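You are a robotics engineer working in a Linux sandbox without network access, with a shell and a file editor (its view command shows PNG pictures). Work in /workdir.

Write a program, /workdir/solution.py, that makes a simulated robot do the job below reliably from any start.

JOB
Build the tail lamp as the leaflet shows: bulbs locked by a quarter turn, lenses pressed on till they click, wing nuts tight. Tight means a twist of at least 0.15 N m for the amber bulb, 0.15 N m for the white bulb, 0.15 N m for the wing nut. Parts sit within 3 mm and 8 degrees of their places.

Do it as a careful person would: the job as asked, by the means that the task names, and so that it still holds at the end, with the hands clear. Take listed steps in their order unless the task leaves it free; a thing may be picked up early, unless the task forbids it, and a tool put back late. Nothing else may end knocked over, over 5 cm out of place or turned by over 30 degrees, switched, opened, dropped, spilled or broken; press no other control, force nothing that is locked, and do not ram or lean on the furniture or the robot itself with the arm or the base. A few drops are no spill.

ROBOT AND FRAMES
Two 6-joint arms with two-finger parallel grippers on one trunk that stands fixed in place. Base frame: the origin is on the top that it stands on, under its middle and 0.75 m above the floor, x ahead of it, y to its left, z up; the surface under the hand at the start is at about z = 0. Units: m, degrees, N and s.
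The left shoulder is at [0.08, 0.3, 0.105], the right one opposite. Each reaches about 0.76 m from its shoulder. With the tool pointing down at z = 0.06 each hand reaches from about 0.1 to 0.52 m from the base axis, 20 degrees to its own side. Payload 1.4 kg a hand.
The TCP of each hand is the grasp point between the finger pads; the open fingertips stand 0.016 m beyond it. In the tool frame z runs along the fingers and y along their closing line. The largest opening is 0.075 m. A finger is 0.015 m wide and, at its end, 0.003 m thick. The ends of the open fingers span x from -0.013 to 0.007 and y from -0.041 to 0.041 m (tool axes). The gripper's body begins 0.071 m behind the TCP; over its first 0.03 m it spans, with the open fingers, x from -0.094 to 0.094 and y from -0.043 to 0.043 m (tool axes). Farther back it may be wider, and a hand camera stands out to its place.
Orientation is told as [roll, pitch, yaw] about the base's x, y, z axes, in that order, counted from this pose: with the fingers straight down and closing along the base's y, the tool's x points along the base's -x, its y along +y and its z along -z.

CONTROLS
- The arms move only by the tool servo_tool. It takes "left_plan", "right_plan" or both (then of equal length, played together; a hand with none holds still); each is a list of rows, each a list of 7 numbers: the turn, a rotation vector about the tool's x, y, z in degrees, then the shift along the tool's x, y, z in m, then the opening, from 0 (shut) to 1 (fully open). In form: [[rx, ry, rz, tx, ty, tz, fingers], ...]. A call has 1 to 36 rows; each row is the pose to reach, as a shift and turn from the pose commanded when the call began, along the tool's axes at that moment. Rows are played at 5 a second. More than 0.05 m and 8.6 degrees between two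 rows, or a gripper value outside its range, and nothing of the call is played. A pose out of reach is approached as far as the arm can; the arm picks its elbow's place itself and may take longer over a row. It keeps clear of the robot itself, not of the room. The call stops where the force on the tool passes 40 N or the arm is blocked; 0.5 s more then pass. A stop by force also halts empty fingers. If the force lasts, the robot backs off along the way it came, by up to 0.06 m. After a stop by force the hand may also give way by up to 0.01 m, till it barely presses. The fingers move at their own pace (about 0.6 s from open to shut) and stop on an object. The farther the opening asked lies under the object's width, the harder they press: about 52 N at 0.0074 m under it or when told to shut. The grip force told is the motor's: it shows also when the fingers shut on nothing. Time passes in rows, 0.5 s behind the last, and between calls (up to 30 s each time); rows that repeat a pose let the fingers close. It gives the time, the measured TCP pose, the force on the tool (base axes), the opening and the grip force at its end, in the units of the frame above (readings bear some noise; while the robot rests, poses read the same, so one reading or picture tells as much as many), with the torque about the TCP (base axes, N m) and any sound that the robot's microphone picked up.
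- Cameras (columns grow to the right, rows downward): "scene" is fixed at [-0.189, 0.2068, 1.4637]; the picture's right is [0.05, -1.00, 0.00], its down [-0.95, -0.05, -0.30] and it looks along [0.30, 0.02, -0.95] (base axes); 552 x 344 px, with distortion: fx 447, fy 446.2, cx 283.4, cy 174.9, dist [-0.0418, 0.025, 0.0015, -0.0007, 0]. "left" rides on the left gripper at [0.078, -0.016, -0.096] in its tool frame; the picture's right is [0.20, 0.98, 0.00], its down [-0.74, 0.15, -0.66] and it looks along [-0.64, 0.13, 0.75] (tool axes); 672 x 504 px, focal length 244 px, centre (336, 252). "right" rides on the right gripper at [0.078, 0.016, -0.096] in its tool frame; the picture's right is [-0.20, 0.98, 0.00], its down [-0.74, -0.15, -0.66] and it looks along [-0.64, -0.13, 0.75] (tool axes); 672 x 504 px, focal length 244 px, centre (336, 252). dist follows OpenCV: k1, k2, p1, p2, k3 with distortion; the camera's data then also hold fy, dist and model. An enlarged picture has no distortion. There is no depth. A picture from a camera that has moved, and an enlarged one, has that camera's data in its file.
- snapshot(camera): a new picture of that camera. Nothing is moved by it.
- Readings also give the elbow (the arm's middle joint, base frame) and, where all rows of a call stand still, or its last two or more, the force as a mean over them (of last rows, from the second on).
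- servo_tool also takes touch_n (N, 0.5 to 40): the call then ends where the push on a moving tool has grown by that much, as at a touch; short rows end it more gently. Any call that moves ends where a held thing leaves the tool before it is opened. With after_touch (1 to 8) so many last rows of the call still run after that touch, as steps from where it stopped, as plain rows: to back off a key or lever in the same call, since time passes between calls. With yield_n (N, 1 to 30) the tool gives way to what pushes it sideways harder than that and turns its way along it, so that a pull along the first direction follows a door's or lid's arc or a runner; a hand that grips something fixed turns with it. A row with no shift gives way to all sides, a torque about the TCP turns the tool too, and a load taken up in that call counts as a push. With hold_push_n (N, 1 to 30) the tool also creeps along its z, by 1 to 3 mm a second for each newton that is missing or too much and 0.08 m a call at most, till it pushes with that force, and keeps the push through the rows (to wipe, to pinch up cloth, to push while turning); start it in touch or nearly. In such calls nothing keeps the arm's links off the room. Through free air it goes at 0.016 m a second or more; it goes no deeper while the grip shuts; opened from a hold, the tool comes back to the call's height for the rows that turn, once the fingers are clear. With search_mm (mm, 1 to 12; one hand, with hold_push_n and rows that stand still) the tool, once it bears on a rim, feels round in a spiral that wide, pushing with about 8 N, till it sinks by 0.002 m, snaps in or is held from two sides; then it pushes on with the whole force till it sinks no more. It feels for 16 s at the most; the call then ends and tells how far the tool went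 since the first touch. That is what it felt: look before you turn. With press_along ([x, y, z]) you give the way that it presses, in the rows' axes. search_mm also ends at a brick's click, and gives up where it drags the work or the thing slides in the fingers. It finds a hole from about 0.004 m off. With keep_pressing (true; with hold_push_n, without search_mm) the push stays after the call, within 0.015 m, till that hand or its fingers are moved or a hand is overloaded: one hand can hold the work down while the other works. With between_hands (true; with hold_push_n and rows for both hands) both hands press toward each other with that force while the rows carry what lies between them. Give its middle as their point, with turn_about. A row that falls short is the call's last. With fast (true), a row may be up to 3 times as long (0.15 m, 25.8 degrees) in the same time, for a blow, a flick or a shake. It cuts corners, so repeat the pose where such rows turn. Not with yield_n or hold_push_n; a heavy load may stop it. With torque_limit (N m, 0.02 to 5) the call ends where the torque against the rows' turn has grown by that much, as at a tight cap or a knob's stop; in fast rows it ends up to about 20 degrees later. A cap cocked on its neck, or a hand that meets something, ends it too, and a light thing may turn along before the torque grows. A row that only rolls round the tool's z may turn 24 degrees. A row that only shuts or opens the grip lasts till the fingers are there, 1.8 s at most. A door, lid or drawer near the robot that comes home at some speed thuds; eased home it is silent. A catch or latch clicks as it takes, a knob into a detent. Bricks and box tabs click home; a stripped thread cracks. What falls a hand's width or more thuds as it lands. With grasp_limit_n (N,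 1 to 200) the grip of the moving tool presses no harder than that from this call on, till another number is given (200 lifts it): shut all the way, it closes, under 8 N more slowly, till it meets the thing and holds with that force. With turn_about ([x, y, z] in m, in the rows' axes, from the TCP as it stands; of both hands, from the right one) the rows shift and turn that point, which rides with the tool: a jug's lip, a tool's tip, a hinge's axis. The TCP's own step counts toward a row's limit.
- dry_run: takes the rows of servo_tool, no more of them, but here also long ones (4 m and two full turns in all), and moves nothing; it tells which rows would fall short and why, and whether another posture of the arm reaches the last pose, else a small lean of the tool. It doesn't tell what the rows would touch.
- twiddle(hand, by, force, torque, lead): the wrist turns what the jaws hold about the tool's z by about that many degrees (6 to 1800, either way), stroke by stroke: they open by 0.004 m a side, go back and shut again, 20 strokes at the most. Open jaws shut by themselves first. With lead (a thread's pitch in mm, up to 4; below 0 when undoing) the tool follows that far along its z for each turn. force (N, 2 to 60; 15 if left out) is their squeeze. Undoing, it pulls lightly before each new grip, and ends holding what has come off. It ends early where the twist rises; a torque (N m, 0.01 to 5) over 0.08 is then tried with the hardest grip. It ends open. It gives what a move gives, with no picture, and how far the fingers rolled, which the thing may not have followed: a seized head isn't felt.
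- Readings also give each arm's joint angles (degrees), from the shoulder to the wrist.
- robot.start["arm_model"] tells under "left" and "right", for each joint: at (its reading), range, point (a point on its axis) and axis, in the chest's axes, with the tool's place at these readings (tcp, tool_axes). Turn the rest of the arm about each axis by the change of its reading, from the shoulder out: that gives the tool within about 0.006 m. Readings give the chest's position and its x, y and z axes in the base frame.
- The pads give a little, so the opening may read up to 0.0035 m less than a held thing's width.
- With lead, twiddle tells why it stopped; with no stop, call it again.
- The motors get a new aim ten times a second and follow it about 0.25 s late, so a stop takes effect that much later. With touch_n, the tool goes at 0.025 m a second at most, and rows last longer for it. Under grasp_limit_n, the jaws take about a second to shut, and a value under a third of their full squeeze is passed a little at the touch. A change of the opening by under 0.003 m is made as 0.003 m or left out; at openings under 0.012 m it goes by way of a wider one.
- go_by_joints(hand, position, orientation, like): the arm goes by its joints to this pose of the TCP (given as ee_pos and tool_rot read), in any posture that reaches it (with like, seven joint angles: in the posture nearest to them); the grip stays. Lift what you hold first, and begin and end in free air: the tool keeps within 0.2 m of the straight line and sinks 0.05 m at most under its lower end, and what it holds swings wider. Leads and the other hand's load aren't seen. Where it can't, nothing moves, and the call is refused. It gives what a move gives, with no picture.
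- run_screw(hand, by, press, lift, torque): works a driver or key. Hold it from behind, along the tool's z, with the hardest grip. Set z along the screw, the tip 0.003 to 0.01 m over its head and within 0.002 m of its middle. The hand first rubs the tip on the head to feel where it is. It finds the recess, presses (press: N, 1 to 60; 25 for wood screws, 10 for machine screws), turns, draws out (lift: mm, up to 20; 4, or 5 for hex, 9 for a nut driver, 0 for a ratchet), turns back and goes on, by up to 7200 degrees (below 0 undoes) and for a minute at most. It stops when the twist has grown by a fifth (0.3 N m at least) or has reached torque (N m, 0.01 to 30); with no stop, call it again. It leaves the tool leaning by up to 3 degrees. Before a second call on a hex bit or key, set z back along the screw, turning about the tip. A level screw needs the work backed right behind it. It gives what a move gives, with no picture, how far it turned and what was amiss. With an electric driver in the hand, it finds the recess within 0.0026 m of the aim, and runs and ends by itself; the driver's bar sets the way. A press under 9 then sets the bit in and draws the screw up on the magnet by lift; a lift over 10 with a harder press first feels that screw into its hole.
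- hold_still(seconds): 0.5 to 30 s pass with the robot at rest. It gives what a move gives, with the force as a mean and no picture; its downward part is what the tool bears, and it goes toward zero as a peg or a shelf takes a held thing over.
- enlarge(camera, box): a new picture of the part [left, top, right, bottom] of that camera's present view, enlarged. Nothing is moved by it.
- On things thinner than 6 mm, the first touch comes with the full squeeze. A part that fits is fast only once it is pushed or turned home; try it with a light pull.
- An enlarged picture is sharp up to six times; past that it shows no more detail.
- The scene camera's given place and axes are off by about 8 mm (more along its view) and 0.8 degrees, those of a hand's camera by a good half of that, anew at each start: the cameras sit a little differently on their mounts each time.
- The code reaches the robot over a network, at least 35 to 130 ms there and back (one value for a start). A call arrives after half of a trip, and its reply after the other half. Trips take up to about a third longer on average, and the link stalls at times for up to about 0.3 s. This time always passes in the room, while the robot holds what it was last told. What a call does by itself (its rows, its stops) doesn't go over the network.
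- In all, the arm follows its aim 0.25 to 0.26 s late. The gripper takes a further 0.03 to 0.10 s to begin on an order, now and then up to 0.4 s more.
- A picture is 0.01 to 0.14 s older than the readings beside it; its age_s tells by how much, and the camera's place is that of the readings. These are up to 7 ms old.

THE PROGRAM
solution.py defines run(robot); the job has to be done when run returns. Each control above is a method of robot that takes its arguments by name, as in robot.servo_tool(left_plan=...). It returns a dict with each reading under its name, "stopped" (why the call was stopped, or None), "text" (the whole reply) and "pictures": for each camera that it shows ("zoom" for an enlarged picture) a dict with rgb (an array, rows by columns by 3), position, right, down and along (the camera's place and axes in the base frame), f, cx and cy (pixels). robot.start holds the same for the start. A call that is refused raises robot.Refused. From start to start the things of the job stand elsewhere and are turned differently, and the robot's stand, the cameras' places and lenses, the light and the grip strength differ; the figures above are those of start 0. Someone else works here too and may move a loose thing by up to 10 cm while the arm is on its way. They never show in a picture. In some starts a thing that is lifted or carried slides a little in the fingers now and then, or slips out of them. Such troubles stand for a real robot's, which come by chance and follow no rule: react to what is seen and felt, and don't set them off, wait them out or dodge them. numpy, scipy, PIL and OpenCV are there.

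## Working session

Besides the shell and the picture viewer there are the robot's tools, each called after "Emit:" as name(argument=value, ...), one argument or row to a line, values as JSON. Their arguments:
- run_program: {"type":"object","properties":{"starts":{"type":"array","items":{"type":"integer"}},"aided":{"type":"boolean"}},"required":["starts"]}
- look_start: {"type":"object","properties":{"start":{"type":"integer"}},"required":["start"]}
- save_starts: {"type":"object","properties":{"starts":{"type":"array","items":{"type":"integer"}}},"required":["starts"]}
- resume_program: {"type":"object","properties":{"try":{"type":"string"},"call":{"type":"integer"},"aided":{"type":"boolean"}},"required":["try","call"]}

Start 0 reads:
clock: 0.0
left_ee_pos: [0.3967, 0.2932, 0.1126]
left_tool_rot: [-0.8, 0.7, 0.3]
left_ft_force: [-0.9, 0.7, 0.4]
left_torque: [0.01, -0.01, -0.02]
left_width: 0.075
left_grasp_force: 0.0
left_joint angles: [0.6, 25.0, 0.0, 76.9, 78.7, 89.2, 0.9]
left_elbow: [0.191, 0.299, 0.344]
right_ee_pos: [0.3989, -0.2936, 0.1211]
right_tool_rot: [0.7, 1.0, -0.3]
right_ft_force: [0.3, 0.2, -1.0]
right_torque: [-0.01, 0.01, -0.02]
right_width: 0.075
right_grasp_force: 0.0
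right_joint angles: [0.6, 25.9, 0.0, 73.7, 81.3, 89.3, 1.0]
right_elbow: [0.195, -0.2979, 0.3419]
chest position: [-0.0002, -0.0002, 0.105]
chest axes: [[1.0, 0.0, 0.0], [0.0, 1.0, 0.0], [0.0, 0.0, 1.0]]
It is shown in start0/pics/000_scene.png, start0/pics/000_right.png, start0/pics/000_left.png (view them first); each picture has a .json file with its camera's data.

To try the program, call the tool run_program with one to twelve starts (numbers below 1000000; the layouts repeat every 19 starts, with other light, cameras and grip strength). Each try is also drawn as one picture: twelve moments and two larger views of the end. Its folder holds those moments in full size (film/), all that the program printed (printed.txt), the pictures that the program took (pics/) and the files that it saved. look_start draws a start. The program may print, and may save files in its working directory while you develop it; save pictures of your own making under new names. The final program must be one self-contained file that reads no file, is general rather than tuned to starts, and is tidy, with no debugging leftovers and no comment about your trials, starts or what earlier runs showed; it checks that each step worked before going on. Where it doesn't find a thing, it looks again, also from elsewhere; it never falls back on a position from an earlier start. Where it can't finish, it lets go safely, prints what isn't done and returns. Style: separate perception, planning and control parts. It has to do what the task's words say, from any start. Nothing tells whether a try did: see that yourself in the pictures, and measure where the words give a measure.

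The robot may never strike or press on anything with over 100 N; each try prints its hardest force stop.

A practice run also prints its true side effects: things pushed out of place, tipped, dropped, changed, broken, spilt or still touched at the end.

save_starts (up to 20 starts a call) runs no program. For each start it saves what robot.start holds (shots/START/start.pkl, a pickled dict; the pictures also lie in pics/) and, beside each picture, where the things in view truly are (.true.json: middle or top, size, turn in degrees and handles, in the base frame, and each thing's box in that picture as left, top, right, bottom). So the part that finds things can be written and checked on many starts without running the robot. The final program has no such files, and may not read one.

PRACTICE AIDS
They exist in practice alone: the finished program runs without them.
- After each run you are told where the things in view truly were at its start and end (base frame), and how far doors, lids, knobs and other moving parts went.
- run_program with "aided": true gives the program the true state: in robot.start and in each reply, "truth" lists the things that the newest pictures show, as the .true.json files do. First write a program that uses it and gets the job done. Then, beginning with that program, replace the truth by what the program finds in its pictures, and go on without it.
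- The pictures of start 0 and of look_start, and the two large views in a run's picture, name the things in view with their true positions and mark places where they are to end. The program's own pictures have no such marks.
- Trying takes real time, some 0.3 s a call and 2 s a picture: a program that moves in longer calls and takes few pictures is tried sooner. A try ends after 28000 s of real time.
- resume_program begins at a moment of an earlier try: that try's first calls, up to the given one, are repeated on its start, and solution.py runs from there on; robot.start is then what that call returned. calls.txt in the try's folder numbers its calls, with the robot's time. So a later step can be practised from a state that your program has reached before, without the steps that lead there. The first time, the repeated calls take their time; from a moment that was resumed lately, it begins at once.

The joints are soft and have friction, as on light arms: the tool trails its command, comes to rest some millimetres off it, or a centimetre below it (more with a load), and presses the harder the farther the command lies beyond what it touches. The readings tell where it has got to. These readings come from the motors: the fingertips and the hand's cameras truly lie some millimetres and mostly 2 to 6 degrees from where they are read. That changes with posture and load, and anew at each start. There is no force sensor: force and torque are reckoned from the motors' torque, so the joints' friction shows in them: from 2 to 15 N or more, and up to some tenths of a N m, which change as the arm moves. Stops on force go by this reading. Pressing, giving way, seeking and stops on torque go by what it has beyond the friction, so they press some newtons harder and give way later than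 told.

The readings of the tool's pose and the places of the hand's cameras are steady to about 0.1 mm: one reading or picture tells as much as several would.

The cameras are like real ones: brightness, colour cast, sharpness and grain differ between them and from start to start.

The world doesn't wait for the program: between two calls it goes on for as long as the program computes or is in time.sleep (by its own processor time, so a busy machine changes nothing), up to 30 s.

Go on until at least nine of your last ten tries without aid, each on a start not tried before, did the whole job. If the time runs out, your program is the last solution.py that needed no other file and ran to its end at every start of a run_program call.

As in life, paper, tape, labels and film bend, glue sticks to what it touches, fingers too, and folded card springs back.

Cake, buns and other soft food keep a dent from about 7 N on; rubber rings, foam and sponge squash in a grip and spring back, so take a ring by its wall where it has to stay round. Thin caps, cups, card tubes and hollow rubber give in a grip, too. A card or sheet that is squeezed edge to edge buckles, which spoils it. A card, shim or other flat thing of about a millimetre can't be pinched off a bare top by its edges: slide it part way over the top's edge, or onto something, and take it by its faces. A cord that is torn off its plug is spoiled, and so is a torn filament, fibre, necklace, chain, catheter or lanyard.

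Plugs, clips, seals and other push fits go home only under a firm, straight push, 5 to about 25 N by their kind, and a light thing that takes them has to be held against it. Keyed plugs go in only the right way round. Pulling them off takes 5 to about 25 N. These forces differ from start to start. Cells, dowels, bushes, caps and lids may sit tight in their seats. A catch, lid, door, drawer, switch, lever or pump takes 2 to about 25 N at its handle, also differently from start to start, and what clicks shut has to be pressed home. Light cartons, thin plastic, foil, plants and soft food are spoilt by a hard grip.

```bash
cd /workdir; ls -laR . | head -50; cat start0/pics/*.json; nproc; python3 -V
```

```text
.:
total 16
drwxr-xr-x  4 agent agent 4096 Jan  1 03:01 .
drwxr-xr-x 22 root  root  4096 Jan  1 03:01 ..
drwxr-xr-x  2 agent agent 4096 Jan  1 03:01 pics
drwxr-xr-x  3 agent agent 4096 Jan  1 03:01 start0

./pics:
total 8
drwxr-xr-x 2 agent agent 4096 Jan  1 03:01 .
drwxr-xr-x 4 agent agent 4096 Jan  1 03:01 ..

./start0:
total 12
drwxr-xr-x 3 agent agent 4096 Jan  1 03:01 .
drwxr-xr-x 4 agent agent 4096 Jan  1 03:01 ..
drwxr-xr-x 2 agent agent 4096 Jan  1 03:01 pics

./start0/pics:
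total 1028
drwxr-xr-x 2 agent agent   4096 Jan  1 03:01 .
drwxr-xr-x 3 agent agent   4096 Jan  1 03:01 ..
-rw-r--r-- 1 agent agent    198 Jan  1  1970 000_left.json
-rw-r--r-- 1 agent agent 410286 Jan  1  1970 000_left.png
-rw-r--r-- 1 agent agent    199 Jan  1  1970 000_right.json
-rw-r--r-- 1 agent agent 362013 Jan  1  1970 000_right.png
-rw-r--r-- 1 agent agent    274 Jan  1  1970 000_scene.json
-rw-r--r-- 1 agent agent 253575 Jan  1  1970 000_scene.png
{"position": [0.3201, 0.2769, 0.2098], "right": [-0.2083, 0.978, -0.0107], "down": [0.7453, 0.1658, 0.6458], "along": [0.6334, 0.1265, -0.7635], "f": 244.1, "cx": 336.0, "cy": 252.0, "age_s": 0.033}{"position": [0.3224, -0.2792, 0.218], "right": [0.2073, 0.9783, 0.0075], "down": [0.7493, -0.1637, 0.6417], "along": [0.6291, -0.1273, -0.7668], "f": 244.1, "cx": 336.0, "cy": 252.0, "age_s": 0.045}{"position": [-0.189, 0.2068, 1.4637], "right": [0.0523, -0.9986, 0.0], "down": [-0.9527, -0.0499, -0.2998], "along": [0.2994, 0.0157, -0.954], "f": 447.0, "cx": 283.4, "cy": 174.9, "fy": 446.2, "dist": [-0.0418, 0.025, 0.0015, -0.0007, 0], "model": "radial", "age_s": 0.06}2
Python 3.13.15
```

View /workdir/start0/pics/000_scene.png

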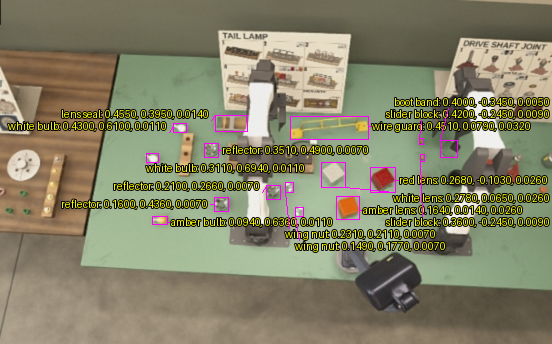

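View /workdir/start0/pics/000_right.png

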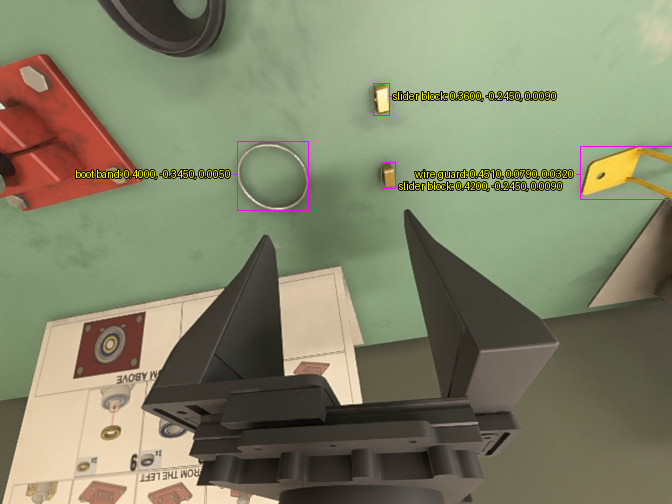

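View /workdir/start0/pics/000_left.png

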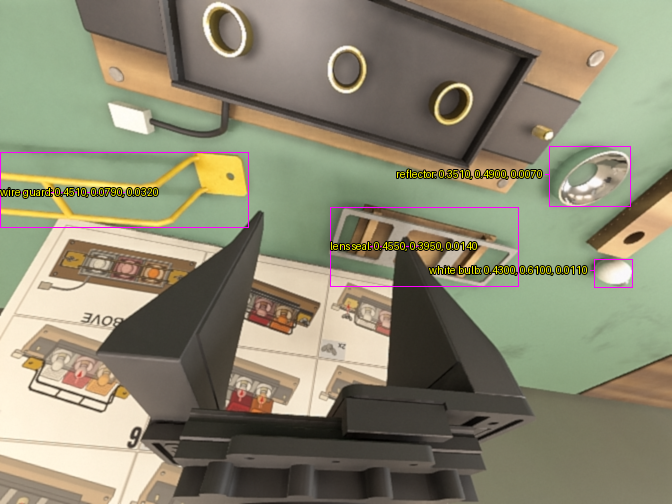

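Emit:
save_starts(
  starts=[0,1,2,3,4,5,6,7,8,9,10,11,12,13,14,15,16,17,18],
)

```text
shots/0: start.pkl, pics/000_scene.true.json, pics/000_right.true.json, pics/000_left.true.json
shots/1: start.pkl, pics/000_scene.true.json, pics/000_right.true.json, pics/000_left.true.json
shots/2: start.pkl, pics/000_scene.true.json, pics/000_right.true.json, pics/000_left.true.json
shots/3: start.pkl, pics/000_scene.true.json, pics/000_right.true.json, pics/000_left.true.json
shots/4: start.pkl, pics/000_scene.true.json, pics/000_right.true.json, pics/000_left.true.json
shots/5: start.pkl, pics/000_scene.true.json, pics/000_right.true.json, pics/000_left.true.json
shots/6: start.pkl, pics/000_scene.true.json, pics/000_right.true.json, pics/000_left.true.json
shots/7: start.pkl, pics/000_scene.true.json, pics/000_right.true.json, pics/000_left.true.json
shots/8: start.pkl, pics/000_scene.true.json, pics/000_right.true.json, pics/000_left.true.json
shots/9: start.pkl, pics/000_scene.true.json, pics/000_right.true.json, pics/000_left.true.json
shots/10: start.pkl, pics/000_scene.true.json, pics/000_right.true.json, pics/000_left.true.json
shots/11: start.pkl, pics/000_scene.true.json, pics/000_right.true.json, pics/000_left.true.json
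shots/12: start.pkl, pics/000_scene.true.json, pics/000_right.true.json, pics/000_left.true.json
shots/13: start.pkl, pics/000_scene.true.json, pics/000_right.true.json, pics/000_left.true.json
shots/14: start.pkl, pics/000_scene.true.json, pics/000_right.true.json, pics/000_left.true.json
shots/15: start.pkl, pics/000_scene.true.json, pics/000_right.true.json, pics/000_left.true.json
shots/16: start.pkl, pics/000_scene.true.json, pics/000_right.true.json, pics/000_left.true.json
shots/17: start.pkl, pics/000_scene.true.json, pics/000_right.true.json, pics/000_left.true.json
start 18: the simulator could not run this start; take another
```

```bash
cd /workdir; cat > solution.py <<'E'
import numpy as np
def run(robot):
    print(robot.start.keys())
    print(robot.start.get('arm_model'))
    print(robot.start.get('truth'))
    print(robot.start.get('text'))
    r=robot.enlarge(camera='scene',box=[210,20,360,120])
    print(r['text'])
    print({k:(v.shape if hasattr(v,'shape') else v) for k,v in r['pictures']['zoom'].items()})
    r=robot.enlarge(camera='scene',box=[215,25,295,80])
    r=robot.enlarge(camera='scene',box=[275,25,355,80])
    r=robot.enlarge(camera='scene',box=[215,65,295,120])
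    r=robot.enlarge(camera='scene',box=[275,65,355,120])
    r=robot.enlarge(camera='scene',box=[130,100,280,240])
    r=robot.enlarge(camera='scene',box=[260,100,410,240])
    r=robot.enlarge(camera='left',box=[0,200,400,504])
E
```

```text
(no output)
```

Emit:
run_program(
  starts=[0],
  aided=true,
)

```text
start 0: the program ran to its end; ended at 1 s after 8 calls; force stops 0; side effects: none; picture: runs/002_start0/film.png
truly, at the start (base frame, m): lens seal middle [0.455, 0.395, 0.014], turned -90.0 degrees; reflector middle [0.351, 0.49, 0.007], turned -100.0 degrees; reflector middle [0.21, 0.266, 0.007], turned 179.0 degrees; reflector middle [0.16, 0.436, 0.007], turned 134.0 degrees; wire guard middle [0.451, 0.079, 0.032], turned -80.0 degrees; amber bulb middle [0.094, 0.636, 0.011], turned 148.0 degrees; white bulb middle [0.311, 0.694, 0.011], turned 123.0 degrees; white bulb middle [0.43, 0.61, 0.011], turned 125.0 degrees; amber lens middle [0.164, 0.014, 0.026], turned 111.0 degrees; red lens middle [0.268, -0.103, 0.026], turned -57.0 degrees; white lens middle [0.278, 0.065, 0.026], turned -52.0 degrees; wing nut middle [0.231, 0.211, 0.007], turned -154.0 degrees; wing nut middle [0.149, 0.177, 0.007], turned -26.0 degrees; slider block middle [0.42, -0.245, 0.009], turned -90.0 degrees; boot band middle [0.4, -0.345, 0.005], turned -90.0 degrees; slider block middle [0.36, -0.245, 0.009], turned -90.0 degrees
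truly, at the end (base frame, m): lens seal middle [0.455, 0.395, 0.014], turned -90.0 degrees; reflector middle [0.351, 0.49, 0.007], turned -100.0 degrees; reflector middle [0.21, 0.266, 0.007], turned 179.0 degrees; reflector middle [0.16, 0.436, 0.007], turned 134.0 degrees; wire guard middle [0.451, 0.079, 0.032], turned -80.0 degrees; amber bulb middle [0.094, 0.636, 0.011], turned 148.0 degrees; white bulb middle [0.311, 0.694, 0.011], turned 123.0 degrees; white bulb middle [0.43, 0.61, 0.011], turned 125.0 degrees; amber lens middle [0.164, 0.014, 0.026], turned 111.0 degrees; red lens middle [0.268, -0.103, 0.026], turned -57.0 degrees; white lens middle [0.278, 0.065, 0.026], turned -52.0 degrees; wing nut middle [0.231, 0.211, 0.007], turned -154.0 degrees; wing nut middle [0.149, 0.177, 0.007], turned -26.0 degrees; slider block middle [0.42, -0.245, 0.009], turned -90.0 degrees; boot band middle [0.4, -0.345, 0.005], turned -90.0 degrees; slider block middle [0.36, -0.245, 0.009], turned -90.0 degrees
2], 'size': [0.276, 0.036, 0.064], 'yaw': -80.0, 'tilt': 0, 'foot_top_z': [0.0, 0.064]}, {'name': 'amber bulb', 'centre': [0.094, 0.636, 0.011], 'size': [0.026, 0.026, 0.046], 'yaw': 148.0, 'tilt': 80, 'foot_top_z': [-0.009, 0.03]}, {'name': 'white bulb', 'centre': [0.311, 0.694, 0.011], 'size': [0.026, 0.026, 0.046], 'yaw': 123.0, 'tilt': 80, 'foot_top_z': [-0.009, 0.03]}, {'name': 'white bulb', 'centre': [0.43, 0.61, 0.011], 'size': [0.026, 0.026, 0.046], 'yaw': 125.0, 'tilt': 80, 'foot_top_z': [-0.009, 0.03]}, {'name': 'amber lens', 'centre': [0.164, 0.014, 0.026], 'size': [0.056, 0.056, 0.052], 'yaw': 111.0, 'tilt': 0, 'foot_top_z': [0.0, 0.052]}, {'name': 'red lens', 'centre': [0.268, -0.103, 0.026], 'size': [0.056, 0.056, 0.052], 'yaw': -57.0, 'tilt': 0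, 'foot_top_z': [0.0, 0.052]}, {'name': 'white lens', 'centre': [0.278, 0.065, 0.026], 'size': [0.056, 0.056, 0.052], 'yaw': -52.0, 'tilt': 0, 'foot_top_z': [0.0, 0.052]}, {'name': 'wing nut', 'centre': [0.231, 0.211, 0.007], 'size': [0.032, 0.013, 0.018], 'yaw': -154.0, 'tilt': 90, 'foot_top_z': [0.0, 0.013]}, {'name': 'wing nut', 'centre': [0.149, 0.177, 0.007], 'size': [0.032, 0.013, 0.018], 'yaw': -26.0, 'tilt': 90, 'foot_top_z': [0.0, 0.013]}, {'name': 'slider block', 'centre': [0.42, -0.245, 0.009], 'size': [0.008, 0.017, 0.017], 'yaw': -90.0, 'tilt': 0, 'foot_top_z': [0.0, 0.017]}, {'name': 'boot band', 'centre': [0.4, -0.345, 0.005], 'size': [0.061, 0.061, 0.009], 'yaw': -90.0, 'tilt': 0, 'foot_top_z': [0.0, 0.009]}, {'name': 'slider block', 'centre': [0.36, -0.245, 0.009], 'size': [0.008, 0.017, 0.017], 'yaw': -90.0, 'tilt': 0, 'foot_top_z': [0.0, 0.017]}]
clock: 0.0
left_ee_pos: [0.3967, 0.2932, 0.1126]
left_tool_rot: [-0.8, 0.7, 0.3]
left_ft_force: [-0.9, 0.7, 0.4]
left_torque: [0.01, -0.01, -0.02]
left_width: 0.075
left_grasp_force: 0.0
left_joint angles: [0.6, 25.0, 0.0, 76.9, 78.7, 89.2, 0.9]
left_elbow: [0.191, 0.299, 0.344]
right_ee_pos: [0.3989, -0.2936, 0.1211]
right_tool_rot: [0.7, 1.0, -0.3]
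right_ft_force: [0.3, 0.2, -1.0]
right_torque: [-0.01, 0.01, -0.02]
right_width: 0.075
right_grasp_force: 0.0
right_joint angles: [0.6, 25.9, 0.0, 73.7, 81.3, 89.3, 1.0]
right_elbow: [0.195, -0.2979, 0.3419]
chest position: [-0.0002, -0.0002, 0.105]
chest axes: [[1.0, 0.0, 0.0], [0.0, 1.0, 0.0], [0.0, 0.0, 1.0]]
3.42 times; it has an f, cx and cy of its own
{'position': (3,), 'right': (3,), 'down': (3,), 'along': (3,), 'f': 1530.2, 'cx': 270.2, 'cy': 535.1, 'age_s': 0.083, 'rgb': (347, 552, 3)}
```

```bash
cd /workdir; ls -R runs | head -50; head -c 5000 runs/002_start0/printed.txt; cat runs/002_start0/calls.txt
```

```text
runs:
002_start0

runs/002_start0:
calls.txt
film
film.png
pics
printed.txt
solution.py

runs/002_start0/film:
00_0s.png
01_0s.png
02_0s.png
03_0s.png
04_0s.png
05_0s.png
06_1s.png
07_1s.png
08_1s.png
09_1s.png
10_1s.png
11_1s.png

runs/002_start0/pics:
000_left.json
000_left.png
000_right.json
000_right.png
000_scene.json
000_scene.png
001_zoom.json
001_zoom.png
002_zoom.json
002_zoom.png
003_zoom.json
003_zoom.png
004_zoom.json
004_zoom.png
005_zoom.json
005_zoom.png
006_zoom.json
006_zoom.png
007_zoom.json
007_zoom.png
008_zoom.json
008_zoom.png
dict_keys(['stopped', 'text', 'clock', 'left_ee_pos', 'left_tool_rot', 'left_ft_force', 'left_torque', 'left_width', 'left_grasp_force', 'left_joint angles', 'left_elbow', 'right_ee_pos', 'right_tool_rot', 'right_ft_force', 'right_torque', 'right_width', 'right_grasp_force', 'right_joint angles', 'right_elbow', 'chest position', 'chest axes', 'truth', 'pictures', 'arm_model'])
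{'left': {'at': [0.64, 24.98, 0.0, 76.95, 78.73, 89.23, 0.89], 'range': [[-148.0, 173.0], [-88.0, 118.0], [0.0, 0.0], [2.0, 175.0], [-88.0, 88.0], [2.0, 178.0], [-118.0, 118.0]], 'point': [[0.06, 0.3, -0.0409], [0.08, 0.2998, 0.0], [0.08, 0.2998, 0.0], [0.1915, 0.2985, 0.2393], [0.4436, 0.2957, 0.2474], [0.4822, 0.2953, 0.173], [0.4423, 0.2953, 0.1381]], 'axis': [[0.0, 0.0, -1.0], [0.0112, 0.9999, 0.0], [0.0, 0.0, 0.0], [0.0112, 0.9999, 0.0], [0.0112, 0.9999, 0.0], [0.9999, -0.0112, -0.0115], [0.0116, 0.0133, 0.9998]], 'slides': [False, False, False, False, False, False, False], 'tcp': [0.3968, 0.2933, 0.0077], 'tool_axes': [[-0.9999, -0.0044, 0.0117], [-0.0046, 0.9999, -0.0132], [-0.0116, -0.0133, -0.9998]]}, 'right': {'at': [0.63, 25.93, 0.0, 73.72, 81.34, 89.32, 0.95], 'range': [[-148.0, 173.0], [-88.0, 118.0], [0.0, 0.0], [2.0, 175.0], [-88.0, 88.0], [2.0, 178.0], [-118.0, 118.0]], 'point': [[0.06, -0.3, -0.0409], [0.08, -0.2998, 0.0], [0.08, -0.2998, 0.0], [0.1954, -0.2985, 0.2375], [0.447, -0.2957, 0.2556], [0.4852, -0.2953, 0.1809], [0.4451, -0.2954, 0.1463]], 'axis': [[0.0, 0.0, 1.0], [-0.011, 0.9999, 0.0], [0.0, 0.0, 0.0], [-0.011, 0.9999, 0.0], [-0.011, 0.9999, 0.0], [-0.9998, -0.011, 0.0171], [-0.0173, 0.0117, -0.9998]], 'slides': [False, False, False, False, False, False, False], 'tcp': [0.3989, -0.2936, 0.0161], 'tool_axes': [[-0.9998, 0.0056, 0.0173], [0.0058, 0.9999, 0.0116], [-0.0173, 0.0117, -0.9998]]}}
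[{'name': 'lens seal', 'centre': [0.455, 0.395, 0.014], 'size': [0.18, 0.056, 0.003], 'yaw': -90.0, 'tilt': 0, 'foot_top_z': [0.012, 0.015]}, {'name': 'reflector', 'centre': [0.351, 0.49, 0.007], 'size': [0.046, 0.046, 0.014], 'yaw': -100.0, 'tilt': 0, 'foot_top_z': [0.0, 0.014]}, {'name': 'reflector', 'centre': [0.21, 0.266, 0.007], 'size': [0.046, 0.046, 0.014], 'yaw': 179.0, 'tilt': 0, 'foot_top_z': [0.0, 0.014]}, {'name': 'reflector', 'centre': [0.16, 0.436, 0.007], 'size': [0.046, 0.046, 0.014], 'yaw': 134.0, 'tilt': 0, 'foot_top_z': [0.0, 0.014]}, {'name': 'wire guard', 'centre': [0.451, 0.079, 0.032], 'size': [0.276, 0.036, 0.064], 'yaw': -80.0, 'tilt': 0, 'foot_top_z': [0.0, 0.064]}, {'name': 'amber bulb', 'centre': [0.094, 0.636, 0.011], 'size': [0.026, 0.026, 0.046], 'yaw': 148.0, 'tilt': 80, 'foot_top_z': [-0.009, 0.03]}, {'name': 'white bulb', 'centre': [0.311, 0.694, 0.011], 'size': [0.026, 0.026, 0.046], 'yaw': 123.0, 'tilt': 80, 'foot_top_z': [-0.009, 0.03]}, {'name': 'white bulb', 'centre': [0.43, 0.61, 0.011], 'size': [0.026, 0.026, 0.046], 'yaw': 125.0, 'tilt': 80, 'foot_top_z': [-0.009, 0.03]}, {'name': 'amber lens', 'centre': [0.164, 0.014, 0.026], 'size': [0.056, 0.056, 0.052], 'yaw': 111.0, 'tilt': 0, 'foot_top_z': [0.0, 0.052]}, {'name': 'red lens', 'centre': [0.268, -0.103, 0.026], 'size': [0.056, 0.056, 0.052], 'yaw': -57.0, 'tilt': 0, 'foot_top_z': [0.0, 0.052]}, {'name': 'white lens', 'centre': [0.278, 0.065, 0.026], 'size': [0.056, 0.056, 0.052], 'yaw': -52.0, 'tilt': 0, 'foot_top_z': [0.0, 0.052]}, {'name': 'wing nut', 'centre': [0.231, 0.211, 0.007], 'size': [0.032, 0.013, 0.018], 'yaw': -154.0, 'tilt': 90, 'foot_top_z': [0.0, 0.013]}, {'name': 'wing nut', 'centre': [0.149, 0.177, 0.007], 'size': [0.032, 0.013, 0.018], 'yaw': -26.0, 'tilt':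 90, 'foot_top_z': [0.0, 0.013]}, {'name': 'slider block', 'centre': [0.42, -0.245, 0.009], 'size': [0.008, 0.017, 0.017], 'yaw': -90.0, 'tilt': 0, 'foot_top_z': [0.0, 0.017]}, {'name': 'boot band', 'centre': [0.4, -0.345, 0.005], 'size': [0.061, 0.061, 0.009], 'yaw': -90.0, 'tilt': 0, 'foot_top_z': [0.0, 0.009]}, {'name': 'slider block', 'centre': [0.36, -0.245, 0.009], 'size': [0.008, 0.017, 0.017], 'yaw': -90.0, 'tilt': 0, 'foot_top_z': [0.0, 0.017]}]
clock: 0.0
left_ee_pos: [0.3967, 0.2932, 0.1126]
left_tool_rot: [-0.8, 0.7, 0.3]
left_ft_force: [-0.9, 0.7, 0.4]
left_torque: [0.01, -0.01, -0.02]
left_width: 0.075
left_grasp_force: 0.0
left_joint angles: [0.6, 25.0, 0.0, 76.9, 78.7, 89.2, 0.9]
left_elbow: [0.191, 0.299, 0.344]
right_ee_pos: [0.3989, -0.2936, 0.1211]
right_tool_rot: [0.7, 1.0, -0.3]
right_ft_force: [0.3, 0.2, -1.0]
right_torque: [-0.01, 0.01, -0.02]
right_width: 0.075
right_grasp_force: 0.0
right_joint angles: [0.6, 25.9, 0.0, 73.7, 81.3, 89.3, 1.0]
right_elbow: [0.195, -0.2979, 0.3419]
chest position: [-0.0002, -0.0002, 0.105]
chest axes: [[1.0, 0.0, 0.0], [0.0, 1.0, 0.0], [0.0, 0.0, 1.0]]
3.42 times; it has an f, cx and cy of its own
{'position': (3,), 'right': (3,), 'down': (3,), 'along': (3,), 'f': 1530.2, 'cx': 270.2, 'cy': 535.1, 'age_s': 0.083, 'rgb': (347, 552, 3)}
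1 0.1 s enlarge
2 0.2 s enlarge
3 0.4 s enlarge
4 0.5 s enlarge
5 0.7 s enlarge
6 0.8 s enlarge
7 1.0 s enlarge
8 1.1 s enlarge
```

```bash
cd /workdir; mkdir -p tmp; cat > mont.py <<'E'
import sys
from PIL import Image, ImageDraw
def mont(files,out,cols=2,scale=1.0,rot=0,label=True):
    ims=[Image.open(f).convert('RGB') for f in files]
    if rot: ims=[i.rotate(rot,expand=True) for i in ims]
    ims=[i.resize((int(i.width*scale),int(i.height*scale)),Image.LANCZOS) for i in ims]
    w=max(i.width for i in ims);h=max(i.height for i in ims)
    rows=(len(ims)+cols-1)//cols
    M=Image.new('RGB',(w*cols,h*rows))
    d=ImageDraw.Draw(M)
    for k,i in enumerate(ims):
        M.paste(i,((k%cols)*w,(k//cols)*h))
        if label: d.text(((k%cols)*w+3,(k//cols)*h+3),'/'.join(files[k].split('/')[-3:]).replace('/pics',''),fill=(255,255,0))
    M.save(out)
if __name__=='__main__':
    mont(sys.argv[4:],sys.argv[1],int(sys.argv[2]),float(sys.argv[3]))
E
python3 mont.py tmp/a.png 2 1.4 runs/002_start0/pics/00[2-5]_zoom.png; python3 mont.py tmp/b.png 2 1.5 runs/002_start0/pics/00[67]_zoom.png; python3 mont.py tmp/c.png 3 1 shots/[0-8]/pics/000_scene.png;  python3 mont.py tmp/d.png 3 1 shots/{9,10,11,12,13,14,15,16,17}/pics/000_scene.png
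```

```text
(no output)
```

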